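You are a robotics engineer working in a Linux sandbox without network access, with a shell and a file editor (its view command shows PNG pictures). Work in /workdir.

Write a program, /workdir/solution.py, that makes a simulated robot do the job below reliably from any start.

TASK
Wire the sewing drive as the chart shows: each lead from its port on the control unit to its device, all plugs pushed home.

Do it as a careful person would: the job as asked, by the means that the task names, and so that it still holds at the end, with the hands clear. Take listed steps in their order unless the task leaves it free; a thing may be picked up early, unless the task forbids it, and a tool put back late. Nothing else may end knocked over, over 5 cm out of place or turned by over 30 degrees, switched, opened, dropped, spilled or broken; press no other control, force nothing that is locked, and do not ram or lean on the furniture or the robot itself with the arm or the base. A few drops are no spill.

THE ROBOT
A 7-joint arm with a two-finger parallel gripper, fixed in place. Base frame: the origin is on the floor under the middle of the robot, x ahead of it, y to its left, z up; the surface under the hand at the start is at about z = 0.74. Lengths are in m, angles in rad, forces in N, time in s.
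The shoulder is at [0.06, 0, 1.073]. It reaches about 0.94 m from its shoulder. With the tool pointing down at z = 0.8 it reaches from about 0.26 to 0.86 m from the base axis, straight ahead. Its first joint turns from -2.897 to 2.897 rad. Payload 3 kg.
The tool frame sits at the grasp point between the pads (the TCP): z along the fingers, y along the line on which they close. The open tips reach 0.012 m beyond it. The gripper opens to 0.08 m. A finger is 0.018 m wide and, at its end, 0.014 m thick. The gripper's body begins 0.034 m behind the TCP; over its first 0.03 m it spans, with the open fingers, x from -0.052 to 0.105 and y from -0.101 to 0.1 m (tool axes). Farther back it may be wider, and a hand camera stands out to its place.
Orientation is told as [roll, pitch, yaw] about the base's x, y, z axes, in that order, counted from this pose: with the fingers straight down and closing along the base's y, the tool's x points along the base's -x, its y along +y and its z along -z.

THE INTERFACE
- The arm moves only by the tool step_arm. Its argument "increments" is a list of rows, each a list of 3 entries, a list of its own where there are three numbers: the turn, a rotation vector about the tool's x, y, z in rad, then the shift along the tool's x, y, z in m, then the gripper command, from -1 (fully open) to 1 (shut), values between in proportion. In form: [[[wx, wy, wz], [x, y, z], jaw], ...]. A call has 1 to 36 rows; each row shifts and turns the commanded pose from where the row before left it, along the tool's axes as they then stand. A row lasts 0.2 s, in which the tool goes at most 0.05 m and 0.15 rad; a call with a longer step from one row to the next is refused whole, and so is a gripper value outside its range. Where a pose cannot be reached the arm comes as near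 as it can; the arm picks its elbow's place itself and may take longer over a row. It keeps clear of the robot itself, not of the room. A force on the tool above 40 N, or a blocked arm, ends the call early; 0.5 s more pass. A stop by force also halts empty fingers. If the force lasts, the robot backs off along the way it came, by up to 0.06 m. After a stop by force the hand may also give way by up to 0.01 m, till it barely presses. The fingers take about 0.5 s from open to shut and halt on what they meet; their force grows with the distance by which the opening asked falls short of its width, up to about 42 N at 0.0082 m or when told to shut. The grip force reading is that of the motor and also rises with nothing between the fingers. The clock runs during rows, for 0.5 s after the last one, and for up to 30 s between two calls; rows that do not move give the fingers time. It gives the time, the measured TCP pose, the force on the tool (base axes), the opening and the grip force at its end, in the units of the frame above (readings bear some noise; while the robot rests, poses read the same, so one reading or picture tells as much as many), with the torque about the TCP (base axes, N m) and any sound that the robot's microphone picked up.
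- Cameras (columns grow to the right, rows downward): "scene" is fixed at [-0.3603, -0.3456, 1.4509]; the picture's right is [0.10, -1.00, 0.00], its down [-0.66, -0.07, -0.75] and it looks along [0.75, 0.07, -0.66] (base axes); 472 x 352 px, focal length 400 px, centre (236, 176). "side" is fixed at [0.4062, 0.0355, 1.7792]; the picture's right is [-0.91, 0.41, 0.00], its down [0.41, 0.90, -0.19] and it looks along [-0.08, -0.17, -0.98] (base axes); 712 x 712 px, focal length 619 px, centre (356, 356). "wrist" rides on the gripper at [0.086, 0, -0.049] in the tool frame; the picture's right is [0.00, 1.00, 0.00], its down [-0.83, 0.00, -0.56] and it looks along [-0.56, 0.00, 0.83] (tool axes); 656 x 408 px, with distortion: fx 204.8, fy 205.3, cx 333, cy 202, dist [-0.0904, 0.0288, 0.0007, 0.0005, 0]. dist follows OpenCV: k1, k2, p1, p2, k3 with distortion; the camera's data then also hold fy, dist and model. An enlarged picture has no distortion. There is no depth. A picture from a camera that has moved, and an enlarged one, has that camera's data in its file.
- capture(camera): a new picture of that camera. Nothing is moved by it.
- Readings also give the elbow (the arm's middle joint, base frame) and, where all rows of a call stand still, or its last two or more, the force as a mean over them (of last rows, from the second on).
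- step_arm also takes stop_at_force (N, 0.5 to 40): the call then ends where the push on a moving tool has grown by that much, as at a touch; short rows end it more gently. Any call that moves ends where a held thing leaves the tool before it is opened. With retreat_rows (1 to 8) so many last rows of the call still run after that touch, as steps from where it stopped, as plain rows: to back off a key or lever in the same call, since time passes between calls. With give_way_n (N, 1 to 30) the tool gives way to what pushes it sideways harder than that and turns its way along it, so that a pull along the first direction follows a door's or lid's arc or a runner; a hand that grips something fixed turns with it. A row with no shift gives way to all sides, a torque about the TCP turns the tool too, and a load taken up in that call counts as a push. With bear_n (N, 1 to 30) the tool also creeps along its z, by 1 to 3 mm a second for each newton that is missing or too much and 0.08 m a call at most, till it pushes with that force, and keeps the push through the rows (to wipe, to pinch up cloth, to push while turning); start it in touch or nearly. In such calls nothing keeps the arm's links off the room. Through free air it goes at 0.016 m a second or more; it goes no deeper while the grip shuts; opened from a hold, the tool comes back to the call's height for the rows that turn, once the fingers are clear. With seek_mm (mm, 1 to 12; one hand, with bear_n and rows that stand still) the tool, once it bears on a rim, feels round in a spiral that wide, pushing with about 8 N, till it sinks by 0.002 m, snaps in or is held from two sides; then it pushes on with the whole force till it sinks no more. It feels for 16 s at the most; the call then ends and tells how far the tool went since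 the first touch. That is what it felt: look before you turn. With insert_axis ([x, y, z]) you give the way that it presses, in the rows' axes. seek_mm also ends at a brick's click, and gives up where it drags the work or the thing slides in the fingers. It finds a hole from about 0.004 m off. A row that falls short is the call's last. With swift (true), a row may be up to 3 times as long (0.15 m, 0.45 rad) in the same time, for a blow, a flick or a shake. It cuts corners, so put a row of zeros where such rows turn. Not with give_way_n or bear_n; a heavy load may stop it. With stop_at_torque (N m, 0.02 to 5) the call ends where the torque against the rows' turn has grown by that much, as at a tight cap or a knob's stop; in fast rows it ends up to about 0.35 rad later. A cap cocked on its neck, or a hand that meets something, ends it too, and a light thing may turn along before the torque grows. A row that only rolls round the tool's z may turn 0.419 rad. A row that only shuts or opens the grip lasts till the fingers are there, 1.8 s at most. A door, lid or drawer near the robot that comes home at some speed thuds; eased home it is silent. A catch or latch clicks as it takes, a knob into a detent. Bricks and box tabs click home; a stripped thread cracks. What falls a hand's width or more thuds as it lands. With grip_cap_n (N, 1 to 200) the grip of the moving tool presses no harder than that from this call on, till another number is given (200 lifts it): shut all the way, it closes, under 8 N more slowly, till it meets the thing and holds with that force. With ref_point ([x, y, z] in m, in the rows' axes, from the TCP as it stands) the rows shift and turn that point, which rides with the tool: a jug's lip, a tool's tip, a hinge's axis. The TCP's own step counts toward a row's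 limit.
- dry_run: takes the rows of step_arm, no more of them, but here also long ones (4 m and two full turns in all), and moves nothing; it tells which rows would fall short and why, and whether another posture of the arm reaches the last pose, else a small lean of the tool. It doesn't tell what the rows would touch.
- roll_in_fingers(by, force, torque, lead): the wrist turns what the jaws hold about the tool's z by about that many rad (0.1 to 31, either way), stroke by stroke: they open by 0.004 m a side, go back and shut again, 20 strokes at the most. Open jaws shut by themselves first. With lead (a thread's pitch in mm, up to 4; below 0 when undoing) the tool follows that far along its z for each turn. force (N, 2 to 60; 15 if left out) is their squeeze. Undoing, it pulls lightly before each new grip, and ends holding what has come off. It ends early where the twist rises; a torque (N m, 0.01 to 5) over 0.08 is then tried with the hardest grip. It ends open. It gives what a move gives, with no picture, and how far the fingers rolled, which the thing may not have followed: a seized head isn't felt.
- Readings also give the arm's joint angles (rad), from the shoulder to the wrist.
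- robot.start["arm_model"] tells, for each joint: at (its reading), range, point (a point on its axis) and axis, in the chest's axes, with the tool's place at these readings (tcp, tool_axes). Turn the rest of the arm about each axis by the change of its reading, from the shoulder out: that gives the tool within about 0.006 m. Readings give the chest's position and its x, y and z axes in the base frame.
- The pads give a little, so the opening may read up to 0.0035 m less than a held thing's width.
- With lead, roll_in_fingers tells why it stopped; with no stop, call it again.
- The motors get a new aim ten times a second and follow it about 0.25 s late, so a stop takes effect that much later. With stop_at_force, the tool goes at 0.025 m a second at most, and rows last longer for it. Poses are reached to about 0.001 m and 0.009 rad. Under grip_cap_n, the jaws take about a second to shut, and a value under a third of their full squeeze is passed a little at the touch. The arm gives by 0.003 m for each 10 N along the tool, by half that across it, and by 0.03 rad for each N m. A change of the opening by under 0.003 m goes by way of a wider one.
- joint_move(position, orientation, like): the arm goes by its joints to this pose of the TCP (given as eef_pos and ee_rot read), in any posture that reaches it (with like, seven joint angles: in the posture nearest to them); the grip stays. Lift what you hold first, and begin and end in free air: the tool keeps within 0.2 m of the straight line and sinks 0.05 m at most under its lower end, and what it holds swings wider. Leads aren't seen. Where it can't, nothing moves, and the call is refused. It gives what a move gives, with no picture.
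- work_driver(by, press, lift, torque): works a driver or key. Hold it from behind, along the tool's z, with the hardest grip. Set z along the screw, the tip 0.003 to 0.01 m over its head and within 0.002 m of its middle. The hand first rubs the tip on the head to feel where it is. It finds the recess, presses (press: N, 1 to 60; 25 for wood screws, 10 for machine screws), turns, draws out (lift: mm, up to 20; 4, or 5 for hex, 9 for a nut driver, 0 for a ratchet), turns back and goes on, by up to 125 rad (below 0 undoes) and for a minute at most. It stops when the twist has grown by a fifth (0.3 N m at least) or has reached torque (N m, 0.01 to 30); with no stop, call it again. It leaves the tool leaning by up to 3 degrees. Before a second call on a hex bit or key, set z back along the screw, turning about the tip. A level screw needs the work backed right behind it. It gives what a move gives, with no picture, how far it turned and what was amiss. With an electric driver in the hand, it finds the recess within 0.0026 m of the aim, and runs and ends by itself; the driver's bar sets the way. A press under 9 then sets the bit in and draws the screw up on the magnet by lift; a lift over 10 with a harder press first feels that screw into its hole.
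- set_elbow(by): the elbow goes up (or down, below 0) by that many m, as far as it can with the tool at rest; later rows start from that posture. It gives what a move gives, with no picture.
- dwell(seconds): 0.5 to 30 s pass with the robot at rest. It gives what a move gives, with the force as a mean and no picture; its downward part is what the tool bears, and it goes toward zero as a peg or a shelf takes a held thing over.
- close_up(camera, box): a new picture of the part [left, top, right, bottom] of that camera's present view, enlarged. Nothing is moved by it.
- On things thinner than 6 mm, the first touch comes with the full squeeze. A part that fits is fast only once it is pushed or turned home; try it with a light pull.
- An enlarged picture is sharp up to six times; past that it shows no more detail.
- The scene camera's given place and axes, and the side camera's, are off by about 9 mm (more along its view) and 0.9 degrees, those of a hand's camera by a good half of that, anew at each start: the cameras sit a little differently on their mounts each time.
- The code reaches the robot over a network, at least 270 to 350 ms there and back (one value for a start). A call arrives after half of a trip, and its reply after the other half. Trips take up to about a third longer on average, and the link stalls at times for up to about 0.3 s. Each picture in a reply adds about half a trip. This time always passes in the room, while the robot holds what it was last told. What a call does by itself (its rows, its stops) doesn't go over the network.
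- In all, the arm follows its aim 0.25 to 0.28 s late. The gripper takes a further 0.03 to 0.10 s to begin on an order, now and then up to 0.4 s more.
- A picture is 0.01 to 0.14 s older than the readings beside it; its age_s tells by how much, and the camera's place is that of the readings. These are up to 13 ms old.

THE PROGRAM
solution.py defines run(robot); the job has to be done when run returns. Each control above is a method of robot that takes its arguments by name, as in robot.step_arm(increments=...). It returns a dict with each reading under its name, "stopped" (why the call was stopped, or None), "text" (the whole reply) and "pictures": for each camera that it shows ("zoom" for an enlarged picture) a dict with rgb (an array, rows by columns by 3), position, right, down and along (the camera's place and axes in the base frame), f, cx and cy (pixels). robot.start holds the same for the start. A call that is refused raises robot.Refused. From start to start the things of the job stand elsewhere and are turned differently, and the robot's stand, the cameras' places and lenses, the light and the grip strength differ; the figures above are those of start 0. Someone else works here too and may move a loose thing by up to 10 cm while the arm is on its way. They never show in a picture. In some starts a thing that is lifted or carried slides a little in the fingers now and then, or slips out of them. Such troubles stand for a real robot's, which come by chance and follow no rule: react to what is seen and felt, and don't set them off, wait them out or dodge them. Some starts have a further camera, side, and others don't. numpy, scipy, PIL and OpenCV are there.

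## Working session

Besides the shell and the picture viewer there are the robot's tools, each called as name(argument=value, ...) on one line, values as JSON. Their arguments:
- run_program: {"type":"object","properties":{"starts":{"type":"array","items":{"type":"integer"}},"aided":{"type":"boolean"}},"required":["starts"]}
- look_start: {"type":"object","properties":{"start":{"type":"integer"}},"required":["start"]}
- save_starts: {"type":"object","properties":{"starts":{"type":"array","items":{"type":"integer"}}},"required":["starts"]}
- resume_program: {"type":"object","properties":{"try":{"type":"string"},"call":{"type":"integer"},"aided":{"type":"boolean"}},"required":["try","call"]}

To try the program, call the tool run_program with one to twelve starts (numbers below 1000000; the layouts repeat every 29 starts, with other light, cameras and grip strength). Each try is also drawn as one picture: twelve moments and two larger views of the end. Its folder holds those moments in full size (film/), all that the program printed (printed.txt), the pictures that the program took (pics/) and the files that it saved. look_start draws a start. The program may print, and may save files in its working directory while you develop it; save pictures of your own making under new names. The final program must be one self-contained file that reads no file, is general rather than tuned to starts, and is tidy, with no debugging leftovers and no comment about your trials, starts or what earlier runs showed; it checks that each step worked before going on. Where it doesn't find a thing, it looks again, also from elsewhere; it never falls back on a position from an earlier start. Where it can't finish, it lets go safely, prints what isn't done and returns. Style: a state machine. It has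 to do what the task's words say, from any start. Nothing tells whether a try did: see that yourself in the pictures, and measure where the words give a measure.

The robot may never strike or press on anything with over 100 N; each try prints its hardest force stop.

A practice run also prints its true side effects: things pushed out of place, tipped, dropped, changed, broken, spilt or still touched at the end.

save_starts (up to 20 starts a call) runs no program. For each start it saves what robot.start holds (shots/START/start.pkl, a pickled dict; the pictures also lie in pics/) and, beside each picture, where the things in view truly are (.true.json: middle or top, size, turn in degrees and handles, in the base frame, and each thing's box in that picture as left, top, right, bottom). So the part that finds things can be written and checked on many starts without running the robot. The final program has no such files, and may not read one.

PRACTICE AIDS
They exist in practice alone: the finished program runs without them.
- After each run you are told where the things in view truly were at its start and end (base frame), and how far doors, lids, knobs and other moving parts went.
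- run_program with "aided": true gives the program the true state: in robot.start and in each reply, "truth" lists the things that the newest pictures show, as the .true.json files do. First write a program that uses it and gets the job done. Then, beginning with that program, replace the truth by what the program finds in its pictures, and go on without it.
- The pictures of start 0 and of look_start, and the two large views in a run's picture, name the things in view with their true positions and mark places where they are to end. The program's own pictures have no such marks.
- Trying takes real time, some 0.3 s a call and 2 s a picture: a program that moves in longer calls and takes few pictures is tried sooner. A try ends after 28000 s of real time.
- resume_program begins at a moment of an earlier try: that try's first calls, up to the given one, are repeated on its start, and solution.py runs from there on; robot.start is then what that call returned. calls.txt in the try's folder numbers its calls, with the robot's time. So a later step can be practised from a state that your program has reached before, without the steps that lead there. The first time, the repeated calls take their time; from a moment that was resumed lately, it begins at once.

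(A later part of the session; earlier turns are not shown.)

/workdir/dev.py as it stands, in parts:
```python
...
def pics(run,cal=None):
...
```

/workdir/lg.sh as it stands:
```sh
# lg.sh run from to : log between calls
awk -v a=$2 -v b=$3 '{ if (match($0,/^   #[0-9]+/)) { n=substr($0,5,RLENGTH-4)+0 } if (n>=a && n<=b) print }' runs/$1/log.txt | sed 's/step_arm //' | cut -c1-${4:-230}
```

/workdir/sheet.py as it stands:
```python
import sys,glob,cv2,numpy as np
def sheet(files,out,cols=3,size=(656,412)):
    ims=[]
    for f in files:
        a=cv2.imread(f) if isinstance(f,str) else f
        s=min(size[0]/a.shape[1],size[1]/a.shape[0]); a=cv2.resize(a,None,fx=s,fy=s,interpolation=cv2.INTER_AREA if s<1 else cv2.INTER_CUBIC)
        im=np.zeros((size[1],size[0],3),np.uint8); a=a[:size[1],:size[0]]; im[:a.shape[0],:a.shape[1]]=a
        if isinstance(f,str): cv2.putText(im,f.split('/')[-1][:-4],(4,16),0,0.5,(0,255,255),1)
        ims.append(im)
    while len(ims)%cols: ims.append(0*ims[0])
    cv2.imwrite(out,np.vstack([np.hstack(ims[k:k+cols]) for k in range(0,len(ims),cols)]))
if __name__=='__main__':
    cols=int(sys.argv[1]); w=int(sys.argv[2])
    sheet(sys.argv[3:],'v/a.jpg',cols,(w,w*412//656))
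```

```bash
cd /workdir && sh lg.sh 018_start14 262 279 140 | grep -v 'lead \|STATE\|close_up'; sh lg.sh 018_start16 44 48 140 | grep '#'; ls runs/018_start21/film; python3 - <<'E'
import dev,cv2,glob
from sheet import sheet
P=dev.pics('runs/018_start14'); ims=[]
for n in [n for n in P if 260<=n<=281][-6:]:
    im=P[n].rgb[...,::-1].copy(); cv2.putText(im,str(n),(4,22),0,0.8,(0,255,255),2); ims.append(im)
for f in sorted(glob.glob('runs/018_start21/film/*'))[-2:]: ims.append(cv2.imread(f))
sheet(ims,'v/a.jpg',4,(450,300))
E
```

```text
   #262 joint_move t=566.2 p=[0.2925, 0.3636, 1.0847] q=[1.01, -0.15, -0.04, 2.16, 0.06, 1.48, 0.17] F=[0.0, -0.5, 0.0] w=0.0264 
    take blue D
   #265 joint_move t=571.4 p=[0.4872, 0.1714, 0.907] q=[0.67, 0.0, -0.29, 2.59, -0.04, 0.46, 0.22] F=[-0.6, 0.0, 0.6] w=0.0264 
   #266 t=573.5 p=[0.4893, 0.171, 0.8024] q=[0.59, 0.31, -0.17, 2.57, 0.17, 0.16, 0.07] F=[-0.1, 0.6, -0.1] w=0.0362 
    fit blue met 0.71 at [ -73.8 -226.1    7.8] d [-0.8 -1.3 -0.2] rot [ 0.001  0.002 -0.807]
      truth [ -74.7 -225.4    8. ] 90
   #268 t=576.0 p=[0.4866, 0.1712, 0.7716] q=[0.5, 0.41, -0.08, 2.55, 0.18, 0.08, -0.03] F=[0.2, 0.2, 0.9] w=0.0362 
   #269 t=578.1 p=[0.4868, 0.1696, 0.7619] q=[0.48, 0.44, -0.06, 2.54, 0.19, 0.06, -0.04] F=[0.6, 0.3, 1.2] w=0.0362 
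   #270 t=579.4 p=[0.4861, 0.1695, 0.758] q=[0.48, 0.45, -0.05, 2.54, 0.19, 0.06, -0.04] F=[0.5, 0.5, 0.7] w=0.0362 
   #271 t=580.9 p=[0.4862, 0.1694, 0.7582] q=[0.48, 0.45, -0.06, 2.54, 0.19, 0.06, -0.04] F=[0.2, 0.1, 0.5] w=0.0164 ['mean force: [0.56, -0
   #272 t=585.0 p=[0.3991, 0.3075, 0.7848] q=[0.73, 0.36, 0.01, 2.57, 0.01, 0.12, -0.06] F=[-0.1, 0.3, -0.5] w=0.0164 
    fit blue met 0.76 at [-34.6 -64.8  37.6] d [2.  0.  3.2] rot [-0.001  0.038  0.   ]
      truth [-30.7 -64.2  35. ] 91
   #274 t=587.4 p=[0.4033, 0.3092, 0.7837] q=[0.72, 0.37, 0.02, 2.57, 0.01, 0.08, -0.07] F=[-0.6, -0.1, 1.0] w=0.0164 
    fit blue met 0.76 at [-30.  -66.3  36.8] d [ 0. -0.  0.] rot [-0.     0.005  0.   ]
      truth [-25.7 -66.4  34. ] 93
   #276 t=589.2 p=[0.4044, 0.3103, 0.7831] q=[0.71, 0.38, 0.02, 2.57, 0.01, 0.05, -0.07] F=[-1.9, -1.6, 3.0] w=0.0164 
    fit blue met 0.76 at [-28.3 -66.5  36.3] d [-0. -0.  0.] rot [ 0.   -0.01  0.  ]
      truth [-24.3 -66.4  34. ] 94
   #278 t=591.0 p=[0.4044, 0.3103, 0.7835] q=[0.72, 0.37, 0.02, 2.57, 0.01, 0.07, -0.07] F=[-0.5, -1.1, 3.3] w=0.0164 
    fit blue met 0.76 at [-28.4 -66.3  36.5] d [0. 0. 0.] rot [-0.    -0.001  0.001]
      truth [-24.3 -66.4  34. ] 94
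   #44 t=91.2 p=[0.4213, 0.0202, 0.7524] q=[-0.09, 0.35, 0.04, 2.76, -0.47, 0.03, -2.2] F=[0.4, -0.1, 0.1] w=0.0182 
   #45 t=93.6 p=[0.4213, 0.0198, 0.7525] q=[-0.13, 0.35, 0.07, 2.76, -0.46, 0.04, -2.21] F=[-0.6, 0.6, 0.2] w=0.0034 ['mean force: [-0.04, -
   #46 t=97.8 p=[0.4686, 0.1116, 0.9994] q=[-0.27, -0.32, 0.53, 2.57, 0.21, 0.86, -2.5] F=[0.1, -0.7, -0.3] w=0.0034 
   #47 t=104.6 p=[-0.0016, 0.6356, 0.9998] q=[-0.51, -0.68, 1.98, 1.77, 0.68, 1.16, -1.1] F=[0.5, 0.4, -1.2] w=0.0034 
   #48 t=109.4 p=[-0.0896, 0.5475, 0.7649] q=[-0.71, -0.71, 2.59, 2.07, 0.71, 0.55, -0.99] F=[-0.4, -0.1, -0.7] w=0.0034 
00_0s.png
01_17s.png
02_33s.png
03_48s.png
04_71s.png
05_94s.png
06_116s.png
07_144s.png
08_175s.png
09_199s.png
10_241s.png
11_286s.png
```

View /workdir/v/a.jpg

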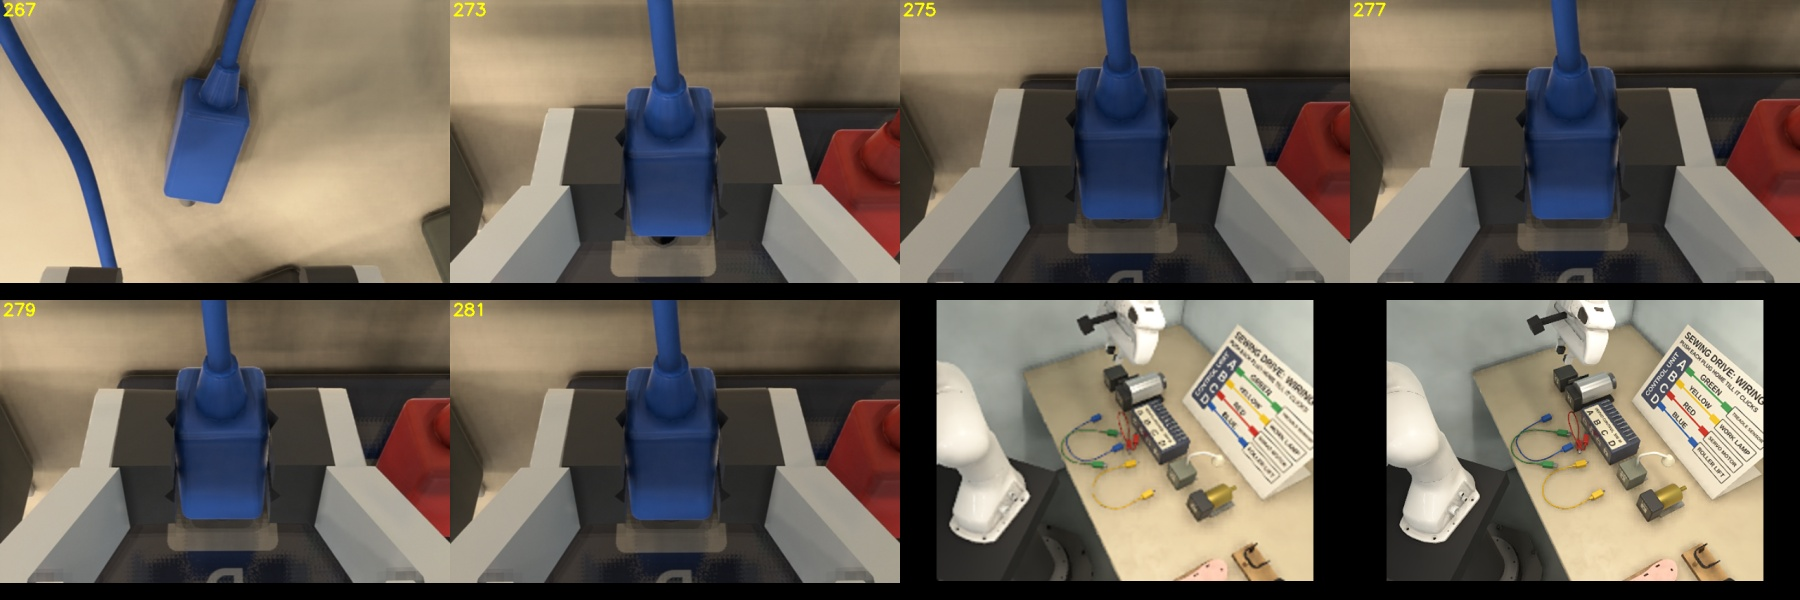

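```bash
cd /workdir; ls; wc -l src/*; cat mk.sh; cat src/a_geometry.py src/b_arm.py
```

```text
__pycache__
base.py
body.py
dev.py
ed.py
lg.sh
lib.py
m2.py
m3.py
m4.py
mk.sh
mkres.py
mont.py
pics
runs
sheet.py
shots
solution.py
src
start0
t1.py
t2.py
t3.py
t4.py
t5.py
t6.py
t7.py
t8.py
v
  142 src/a_geometry.py
  158 src/b_arm.py
  138 src/c_sockets.py
  130 src/d_plugs.py
  159 src/e_leads.py
  141 src/f_plans.py
  439 src/g_job.py
   54 src/z_dev1.py
  125 src/z_dev2.py
  179 src/z_dev3.py
   11 src/z_dev4.py
   35 src/z_dev5.py
   15 src/z_dev6.py
  101 src/z_prims.py
    7 src/z_res.py
   29 src/z_spy.py
   21 src/z_x1.py
 1884 total
cat src/[a-y]_*.py > lib.py
if [ -n "$1" ]; then (cat lib.py src/z_spy.py; for f in "$@"; do cat src/$f; done) > solution.py; else cp lib.py solution.py; fi
import collections
import enum
import heapq
import itertools

import cv2
import numpy as np
from scipy import ndimage, sparse
from scipy.optimize import least_squares
from scipy.sparse.csgraph import dijkstra
from scipy.spatial import cKDTree
from scipy.spatial.transform import Rotation, Slerp

# ---------------------------------------------------------------- the job

# The wiring chart: colour of the lead -> (port on the control unit, device).
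CHART = {"green": ("A", "treadle"), "yellow": ("B", "lamp"),
         "red": ("C", "motor"), "blue": ("D", "lift")}
PORTS = ("A", "B", "C", "D")
ROW = ("treadle", "motor") + PORTS + ("lamp", "lift")   # sockets from left to right
FLAT_LEADS = ("green", "red")                           # flat tips; the others are round

# Sizes of the parts (m).
NOMINAL_TABLE_Z = 0.74
SOCKET_HEIGHT = 0.036
PORT_PITCH = 0.044
PLATE_HALF = np.array([0.012, 0.010])
PLUG_HALF = np.array([0.016, 0.0085, 0.008])            # the plug's body: length, width, height
PLUG_ROUNDING = 0.002
CONE_LENGTH = 0.010
TIP_LENGTH = {"green": 0.013, "red": 0.013, "yellow": 0.010, "blue": 0.010}
CABLE_LENGTH = 0.30
CABLE_RADIUS = 0.002

# How far a plug may be from where it is expected: along, across, up (m), then roll, pitch, yaw (rad).
LYING = np.array([0.01, 0.01, 0.0005, 0.02, 0.02, 0.3])
HELD = np.array([0.004, 0.001, 0.004, 0.01, 0.2, 0.01])
SEATED = np.array([0.005, 0.001, 0.001, 0.05, 0.05, 0.05])

# The leads' colours as (log red/green, log blue/green), relative to the bench top.
CHROMA = {"green": (-0.66, -0.31), "yellow": (0.13, -1.02), "red": (0.86, 0.03), "blue": (-0.52, 0.72)}
COLOURS = tuple(CHROMA)

# The wrist camera's nominal place and axes (right, down, along) in the tool frame.
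MOUNT_P = np.array([0.0859, 0.0, -0.0488])
MOUNT_R = np.array([[0.0, -0.8269, -0.5624], [1.0, 0.0, 0.0], [0.0, -0.5624, 0.8269]])

UP = np.array([0.0, 0.0, 1.0])
POINTING_DOWN = np.diag([-1.0, 1.0, -1.0])


class Trouble(Exception):
    """A step did not work."""


# ---------------------------------------------------------------- geometry

def turn(vector):
    return Rotation.from_rotvec(vector).as_matrix()


def turn_vector(matrix):
    return Rotation.from_matrix(matrix).as_rotvec()


def attitude(yaw, pitch=0.0, roll=0.0):
    """Axes (ahead, left, up) of a thing heading along yaw, its nose raised by pitch."""
    return Rotation.from_euler("ZYX", [yaw, -pitch, roll]).as_matrix()


def tool_axes(yaw, pitch=0.0, roll=0.0):
    """Tool axes with the camera behind, the fingers leaning ahead by pitch."""
    return attitude(yaw, 0.0, roll) @ attitude(0.0, pitch) @ POINTING_DOWN


def heading(yaw):
    return np.array([np.cos(yaw), np.sin(yaw), 0.0])


def bearing(vector):
    return float(np.arctan2(vector[1], vector[0]))


def wrap(angle):
    return (angle + np.pi) % (2 * np.pi) - np.pi


def norm(vector, axis=-1):
    return np.linalg.norm(vector, axis=axis)


class View:
    """A picture without distortion, with the camera's pose corrected by the calibration."""

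    def __init__(self, picture, correction=np.zeros(6)):
        self.rgb = np.asarray(picture["rgb"])
        self.f = float(picture["f"])
        self.centre = np.array([picture["cx"], picture["cy"]]) - 0.5
        self.given_p = np.array(picture["position"], float)
        given = np.array([picture["right"], picture["down"], picture["along"]], float).T
        self.given_axes = Rotation.from_matrix(given).as_matrix()
        self.correct(correction)

    def correct(self, correction):
        self.p = self.given_p + self.given_axes @ correction[:3]
        self.axes = self.given_axes @ turn(correction[3:6])

    def tool_pose(self):
        axes = self.given_axes @ MOUNT_R.T
        return self.given_p - axes @ MOUNT_P, axes

    def project(self, points):
        local = (points - self.p) @ self.axes
        return local[..., :2] / np.maximum(local[..., 2:], 1e-4) * self.f + self.centre

    def rays(self, pixels):
        flat = (np.asarray(pixels, float) - self.centre) / self.f
        return flat @ self.axes[:, :2].T + self.axes[:, 2]

    def on_level(self, pixels, z):
        rays = self.rays(pixels)
        return self.p + rays * ((z - self.p[2]) / np.minimum(rays[..., 2:], -1e-3))

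    def shows(self, pixels, margin=0):
        size = np.array(self.rgb.shape[1::-1])
        return np.all((pixels >= margin) & (pixels <= size - 1 - margin), axis=-1)


def sample(image, pixels):
    """Bilinear samples of an image at a two-dimensional array of pixels."""
    pixels = pixels.astype(np.float32)
    return cv2.remap(image, pixels[..., 0], pixels[..., 1], cv2.INTER_LINEAR,
                     borderMode=cv2.BORDER_REPLICATE)


def peak(profile):
    """Place of a profile's maximum, finer than its samples."""
    k = int(np.clip(np.argmax(profile), 1, len(profile) - 2))
    before, top, after = profile[k - 1:k + 2]
    curve = before - 2 * top + after
    return k + (np.clip(0.5 * (before - after) / curve, -1, 1) if curve < 0 else 0.0)


# ---------------------------------------------------------------- the arm

SHOULDER = np.array([0.06, 0.0, 1.073])
WRIST = np.array([0.088, 0.21])             # the wrist lies this far behind and above the TCP
TIGHTEST_FOLD, EASY_FOLD = 0.222, 0.265     # from the shoulder to the wrist
TWIST_MIDDLE, TWIST_RANGE = 0.8, 2.6        # the last joint's turn


def twist_of(p, axes):
    """The tool's heading counted from the arm's own."""
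    return wrap(bearing(-axes[:, 0]) - bearing(p - SHOULDER) - TWIST_MIDDLE) + TWIST_MIDDLE


def lean_and_fold(p):
    """Near the robot the wrist leans outward to unfold the arm; at the bench top it stays upright."""
    leans = np.linspace(0, np.clip(6 * (p[2] - NOMINAL_TABLE_Z - 0.014), 0.0, 0.3), 16)
    cos, sin = np.cos(leans), np.sin(leans)
    folds = np.hypot(norm((p - SHOULDER)[:2]) + WRIST @ [-cos, sin], p[2] - SHOULDER[2] + WRIST @ [sin, cos])
    best = np.argmax(np.minimum(folds, EASY_FOLD))
    return leans[best], folds[best]


def in_reach(p, axes):
    return lean_and_fold(p)[1] > TIGHTEST_FOLD and abs(twist_of(p, axes) - TWIST_MIDDLE) < TWIST_RANGE


def eased(p, axes):
    """The pose with the lean that the arm needs there."""
    return p, turn(lean_and_fold(p)[0] * heading(bearing(p - SHOULDER) + np.pi / 2)) @ axes


def halfway(start, end):
    """The pose between two, turned the way round that the last joint allows."""
    p = (start[0] + end[0]) / 2
    return eased(p, tool_axes(bearing(p - SHOULDER) + (twist_of(*start) + twist_of(*end)) / 2))


class Arm:
    """Cartesian moves, the gripper and the wrist camera."""

    def __init__(self, robot):
        self.robot = robot
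        self.jaw = -1.0
        self.correction = np.zeros(6)
        self.lens = robot.start["pictures"]["wrist"]
        self._read(robot.start)

    def _read(self, reply):
        self.p = np.array(reply["eef_pos"], float)
        self.axes = Rotation.from_euler("xyz", reply["ee_rot"]).as_matrix() @ POINTING_DOWN
        self.joints = np.array(reply["joint angles"], float)
        self.force = np.array(reply["force"], float)
        self.width = float(reply["width"])
        text = reply.get("text", "")
        self.halted = bool(reply.get("stopped")) or "stopped in row" in text or "out of reach" in text
        self.clicked = any(line.startswith("heard") and ("snap" in line or "click" in line)
                           for line in text.splitlines())

    def _rows(self, poses, step, turn_step):
        """Rows for step_arm that slow down at the end."""
        rows, p, axes = [], self.p, self.axes
        for next_p, next_axes in poses:
            spin = turn_vector(axes.T @ next_axes)
            count = max(1, int(np.ceil(max(norm(next_p - p) / step, norm(spin) / turn_step))))
            for _ in range(count):
                rows.append([(spin / count).tolist(), (axes.T @ (next_p - p) / count).tolist(), self.jaw])
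                axes = axes @ turn(spin / count)
            p = next_p
        spin, shift, _ = rows.pop()
        shares = (0.55, 0.3, 0.15) if norm(shift) > 0.003 else (1.0,)
        return rows + [[np.multiply(spin, share).tolist(), np.multiply(shift, share).tolist(), self.jaw]
                       for share in shares]

    def attempt(self, poses, step=0.04, turn_step=0.12, **options):
        """Go through (position, axes) poses on straight lines. True if the last one was reached."""
        rows = self._rows(poses, step, turn_step)
        for first in range(0, len(rows), 36):
            self._read(self.robot.step_arm(increments=rows[first:first + 36], **options))
            if self.halted:
                return False
        p, axes = poses[-1]
        return norm(self.p - p) < 0.008 and norm(turn_vector(self.axes.T @ axes)) < 0.05

    def follow(self, poses, **options):
        if not self.attempt(poses, **options):
            raise Trouble("a move was cut short")

    def go(self, p, axes=None, **options):
        self.follow([(p, self.axes if axes is None else axes)], **options)

    def lower(self, p, axes, tolerance):
        """Come down to a pose in ever shorter moves, since each may miss its aim a little."""
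        for _ in range(6):
            above = self.p[2] - p[2]
            if above < tolerance or not self.attempt([(p + (above > 0.002) * above / 4 * UP, axes)],
                                                     step=0.002, stop_at_force=3):
                break
        if self.p[2] - p[2] > 0.0025:
            raise Trouble("something lies under the fingers")

    def rise(self, height):
        return self.attempt([eased(self.p + height * UP, tool_axes(bearing(-self.axes[:, 0])))], step=0.025)

    def glide(self, poses, step=0.03):
        """Follow the poses with speed changes spread over a second, so that a hanging lead barely swings."""
        places = np.array([self.p] + [p for p, _ in poses])
        turns = Rotation.from_matrix([self.axes] + [axes for _, axes in poses])
        lengths = np.maximum(norm(np.diff(places, axis=0)) / step, (turns[:-1].inv() * turns[1:]).magnitude() / 0.12)
        marks = np.r_[0.0, np.cumsum(lengths + 1e-6)]
        times = np.pad(np.linspace(0, marks[-1], int(marks[-1]) + 2), (3, 4), mode="edge")
        places = np.column_stack([np.interp(times, marks, values) for values in places.T])
        turns = Slerp(marks, turns)(times)
        self.follow([(places[k:k + 5].mean(0), turns[k:k + 5].mean().as_matrix()) for k in range(len(times) - 4)],
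                    step=0.049, turn_step=0.149)

    def feel(self, direction):
        """Bear on along a direction and feel round for a hole."""
        self._read(self.robot.step_arm(increments=[[[0, 0, 0], [0, 0, 0], self.jaw]] * 10, bear_n=12, seek_mm=3,
                                       insert_axis=(direction @ self.axes).tolist()))

    def take_posture(self, p, axes):
        """Joint move, in free air, to the posture with the elbow up."""
        angles = Rotation.from_matrix(axes @ POINTING_DOWN).as_euler("xyz")
        like = [bearing(p - SHOULDER), -0.3, 0.0, 2.5, 0.0, 0.95, -twist_of(p, axes)]
        self._read(self.robot.joint_move(position=p.tolist(), orientation=angles.tolist(), like=like))
        if norm(self.p - p) > 0.01:
            raise Trouble("a move was cut short")

    def plan_opening(self, width):
        """The fingers go to this opening during the next move."""
        self.jaw = float(np.clip(1.0 - width / 0.04, -1.0, 1.0))

    def set_opening(self, width, **options):
        self.plan_opening(width)
        self._read(self.robot.step_arm(increments=[[[0, 0, 0], [0, 0, 0], self.jaw]] * 2, **options))

    def aim_camera(self, place, axes):
        self.go(place - axes @ MOUNT_P, axes)

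    def look(self, points):
        """An enlarged wrist picture that frames these points."""
        camera_axes = self.axes @ MOUNT_R
        camera_p = self.p + self.axes @ MOUNT_P + camera_axes @ self.correction[:3]
        local = (np.reshape(points, (-1, 3)) - camera_p) @ camera_axes @ turn(self.correction[3:])
        flat = local[:, :2] / np.maximum(local[:, 2:], 0.01)
        r2 = np.minimum(np.sum(flat ** 2, axis=1, keepdims=True), 4.0)
        k1, k2 = self.lens["dist"][:2]
        pixels = flat * (1 + k1 * r2 + k2 * r2 ** 2) * self.lens["f"] + [self.lens["cx"], self.lens["cy"]]
        size = np.array(self.lens["rgb"].shape[1::-1], float)
        pixels = np.clip(pixels, 0, size)
        half = size / 2 * np.clip(np.max(np.ptp(pixels, axis=0) / size), 1 / 6, 1.0)
        middle = np.clip((pixels.min(0) + pixels.max(0)) / 2, half, size - half)
        box = np.r_[middle - half, middle + half].round().astype(int).tolist()
        view = View(self.robot.close_up(camera="wrist", box=box)["pictures"]["zoom"], self.correction)
        self.p, self.axes = view.tool_pose()
        return view
```

```bash
cd /workdir; cat src/f_plans.py
```

```text
# ---------------------------------------------------------------- choosing grips and places

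# Room that the hand keeps out of, on the bench: front, right end, left end, top.
KEEP_OUT = np.array([[0.0, -0.31, 0.31, 0.072],     # the control unit and the devices
                     [0.03, 0.13, 0.22, 0.095],     # the motor
                     [0.036, -0.23, -0.15, 0.145],  # the lamp's neck
                     [-0.16, -1.0, -0.36, 0.03],    # the work beside the drive
                     [0.0, -1.0, -0.36, 0.062],
                     [-1.0, 0.49, 1.0, 1.0]])       # beyond the bench's left end
BENCH_FRONT = -0.25

# Points on the fingers, the gripper's body and the camera, in the tool frame.
HAND = np.array([(x, y, z) for xs, half, z in (((-0.009, 0.009), 0.03, 0.012), ((-0.02, 0.02), 0.1, -0.034),
                                               ((-0.032, 0.032), 0.104, -0.06), ((-0.054,), 0.02, -0.059),
                                               ((0.096, 0.118), 0.015, -0.042))
                 for x in xs for y in np.linspace(-half, half, 9)])

PINCH_HEIGHT = 0.0134
GRIP_HEIGHT = 0.017
GRIP_PITCH = 0.1

# Leads are laid side by side, their bends on one line, in the order of their devices.
BEND_LINE = -0.215
LAID_HALF_WIDTH = 0.06
BEND_RADIUS = 0.055
SLOTS = dict(zip(sorted(CHART, key=lambda colour: ROW.index(CHART[colour][1])), (0.255, 0.08, -0.105, -0.25)))
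SPOTS = tuple(SLOTS.values()) + (0.4, 0.33, 0.17, 0.0, -0.05, -0.18)

Handle = collections.namedtuple("Handle", "place yaw offset")
Grip = collections.namedtuple("Grip", "p axes opening")


def hand_is_clear(bench, p, axes, margin=0.003):
    ahead, left, up = bench.local(p + HAND @ axes.T).T[..., None]
    front, right_end, left_end, top = (KEEP_OUT + margin * np.array([-1, -1, 1, 1])).T
    return not np.any((ahead > front) & (left > right_end) & (left < left_end) & (up < top))


def crowding(places, middle, yaw, half_size):
    """How many of the places lie in a rectangle."""
    return int(np.all(np.abs((places - middle) @ attitude(yaw)[:2, :2]) < half_size, axis=1).sum())


def choose_handle(bench, lead, crowd, missed, wanted):
    """Where to pinch a lead's cable: near the wanted offset, in reach, with room for the fingers. May be None."""
    choices = []
    for k in range(4, len(lead.line) - 4):
        handle = Handle(lead.line[k], bearing(lead.line[k + 4] - lead.line[k - 4]), lead.offsets[k])
        pose = bench.world(*handle.place, PINCH_HEIGHT), tool_axes(bench.yaw + handle.yaw)
        if (abs(handle.offset - wanted) < 0.12 and np.all(norm(lead.ends - handle.place) > 0.04)
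                and in_reach(*pose) and hand_is_clear(bench, *pose)):
            in_the_way = crowding(crowd, handle.place, handle.yaw, [0.012, 0.025])
            overhang = max(0.0, BENCH_FRONT - handle.place[0])
            misses = sum(norm(handle.place - place) < 0.025 for place in missed)
            cost = abs(handle.offset - wanted) + 0.02 * np.sqrt(in_the_way) + overhang + 0.04 * misses
            choices.append((cost, k, handle))
    return min(choices)[2] if choices else None


def choose_grip(bench, plug, crowd):
    """How to take a lying plug with the hand clear of all else, or None. The jaws straighten a skewed plug."""
    for skew in (0.0, 0.15, -0.15, 0.3, -0.3, 0.45, -0.45, 0.6, -0.6):
        p = plug.world([-0.002 - 0.005 * abs(skew), 0, 0]) * [1, 1, 0] + (bench.z + GRIP_HEIGHT) * UP
        grip = Grip(p, tool_axes(plug.yaw + skew, GRIP_PITCH), 0.03 + 0.02 * abs(skew))
        in_the_way = crowding(crowd, bench.local(p)[:2], plug.yaw + skew - bench.yaw, [0.01, grip.opening / 2 + 0.009])
        if in_the_way < 5 and in_reach(p, grip.axes) and hand_is_clear(bench, p, grip.axes):
            return grip
    return None


def lifting_path(bench, lead, handle):
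    """Tool poses that raise a pinched lead till it hangs over its plugs, without dragging them."""
    towards = np.minimum(lead.ends.mean(0), [-0.04, max(SPOTS)]) - handle.place
    stretch = 1 + abs(handle.offset) / 0.22
    return [eased(bench.world(*(handle.place + share * towards), height * stretch), tool_axes(bench.yaw + handle.yaw))
            for share, height in ((0.1, 0.07), (0.3, 0.14), (0.6, 0.19), (0.8, 0.26))]


def laying_path(bench, spot, offset):
    """Tool poses that set a hanging lead's plugs down and draw the cable back, so that they lie flat."""
    arc = np.clip(offset / BEND_RADIUS, -np.pi / 2, np.pi / 2)
    rest = np.array([BEND_LINE + BEND_RADIUS * (1 - np.cos(arc) - abs(arc)) + abs(offset),
                     spot + BEND_RADIUS * np.sin(arc)])
    twist = -np.clip(9.3 * offset, -0.9, 0.9)
    poses = []
    for ahead, height, hang in ((0.125, 0.26, 1), (0.119, 0.19, 1), (0.068, 0.15, 0.6), (0.026, 0.08, 0.2),
                                (0.01, 0.05, 0.1), (0.0, 0.025, 0)):
        place = rest + attitude(twist)[:2, :2] @ [ahead + 0.3 * hang * abs(offset), -0.7 * hang * offset]
        poses.append(eased(bench.world(place[0], min(place[1], max(SPOTS)), height + hang * abs(offset)),
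                           tool_axes(bench.yaw + np.pi / 2 + twist)))
    return [pose for pose in poses if in_reach(*pose)]


def spreading_path(bench, anchor, swing, offset):
    """Tool poses that lay a half connected lead straight back from its socket, then round by the angle swing."""
    step = 0.002
    yaws = np.pi + swing * np.clip((np.arange(0, CABLE_LENGTH / 2 + offset, step) - 0.13) / 0.12, 0, 1)
    rear = bench.local(anchor.world([-PLUG_HALF[0], 0, 0]))
    place = rear[:2] + 0.95 * step * np.array([np.cos(yaws).sum(), np.sin(yaws).sum()])
    poses = [eased(bench.world(*place, height), tool_axes(bench.yaw + yaws[-1])) for height in (0.07, 0.045, 0.022)]
    return [pose for pose in poses if in_reach(*pose)]


def plan_carries(leads, ready, movable, taken):
    """The cheapest series of (lead, spot) that leaves each lead ready in its slot, or None.

    A carry costs more if the lead lies under another, or is laid over one or over a taken span."""
    spans = [(lead.places[:, 1].min(), lead.places[:, 1].max()) for lead in leads]
    unmoved = np.inf

    def left_to_do(layout):
        return sum(spot != SLOTS[lead.colour] and not (spot == unmoved and lead in ready)
                   for lead, spot in zip(leads, layout))

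    def span(k, spot):
        return spans[k] if spot == unmoved else (spot - LAID_HALF_WIDTH, spot + LAID_HALF_WIDTH)

    def overlap(first, second):
        return min(first[1], second[1]) - max(first[0], second[0])

    def price(layout, k, goal):
        others = {leads[j]: span(j, spot) for j, spot in enumerate(layout) if j != k}
        covers = sum(layout[k] == unmoved and leads[k].lies_under(lead) and overlap(spans[k], other) > -0.015
                     for lead, other in others.items())
        return 1 + 4 * covers + 60 * sum(max(0.0, overlap(span(k, goal), other)) for other in [*others.values(), *taken])

    queue, seen = [(0, 0.0, (unmoved,) * len(leads), ())], set()
    while queue:
        _, cost, layout, carries = heapq.heappop(queue)
        if not left_to_do(layout):
            return [(leads[k], spot) for k, spot in carries]
        if layout not in seen:
            seen.add(layout)
            for k, goal in itertools.product(range(len(leads)), SPOTS):
                after = layout[:k] + (goal,) + layout[k + 1:]
                if leads[k] in movable and after not in seen:
                    total = cost + price(layout, k, goal)
                    heapq.heappush(queue, (total + left_to_do(after), total, after, carries + ((k, goal),)))
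    return None
```

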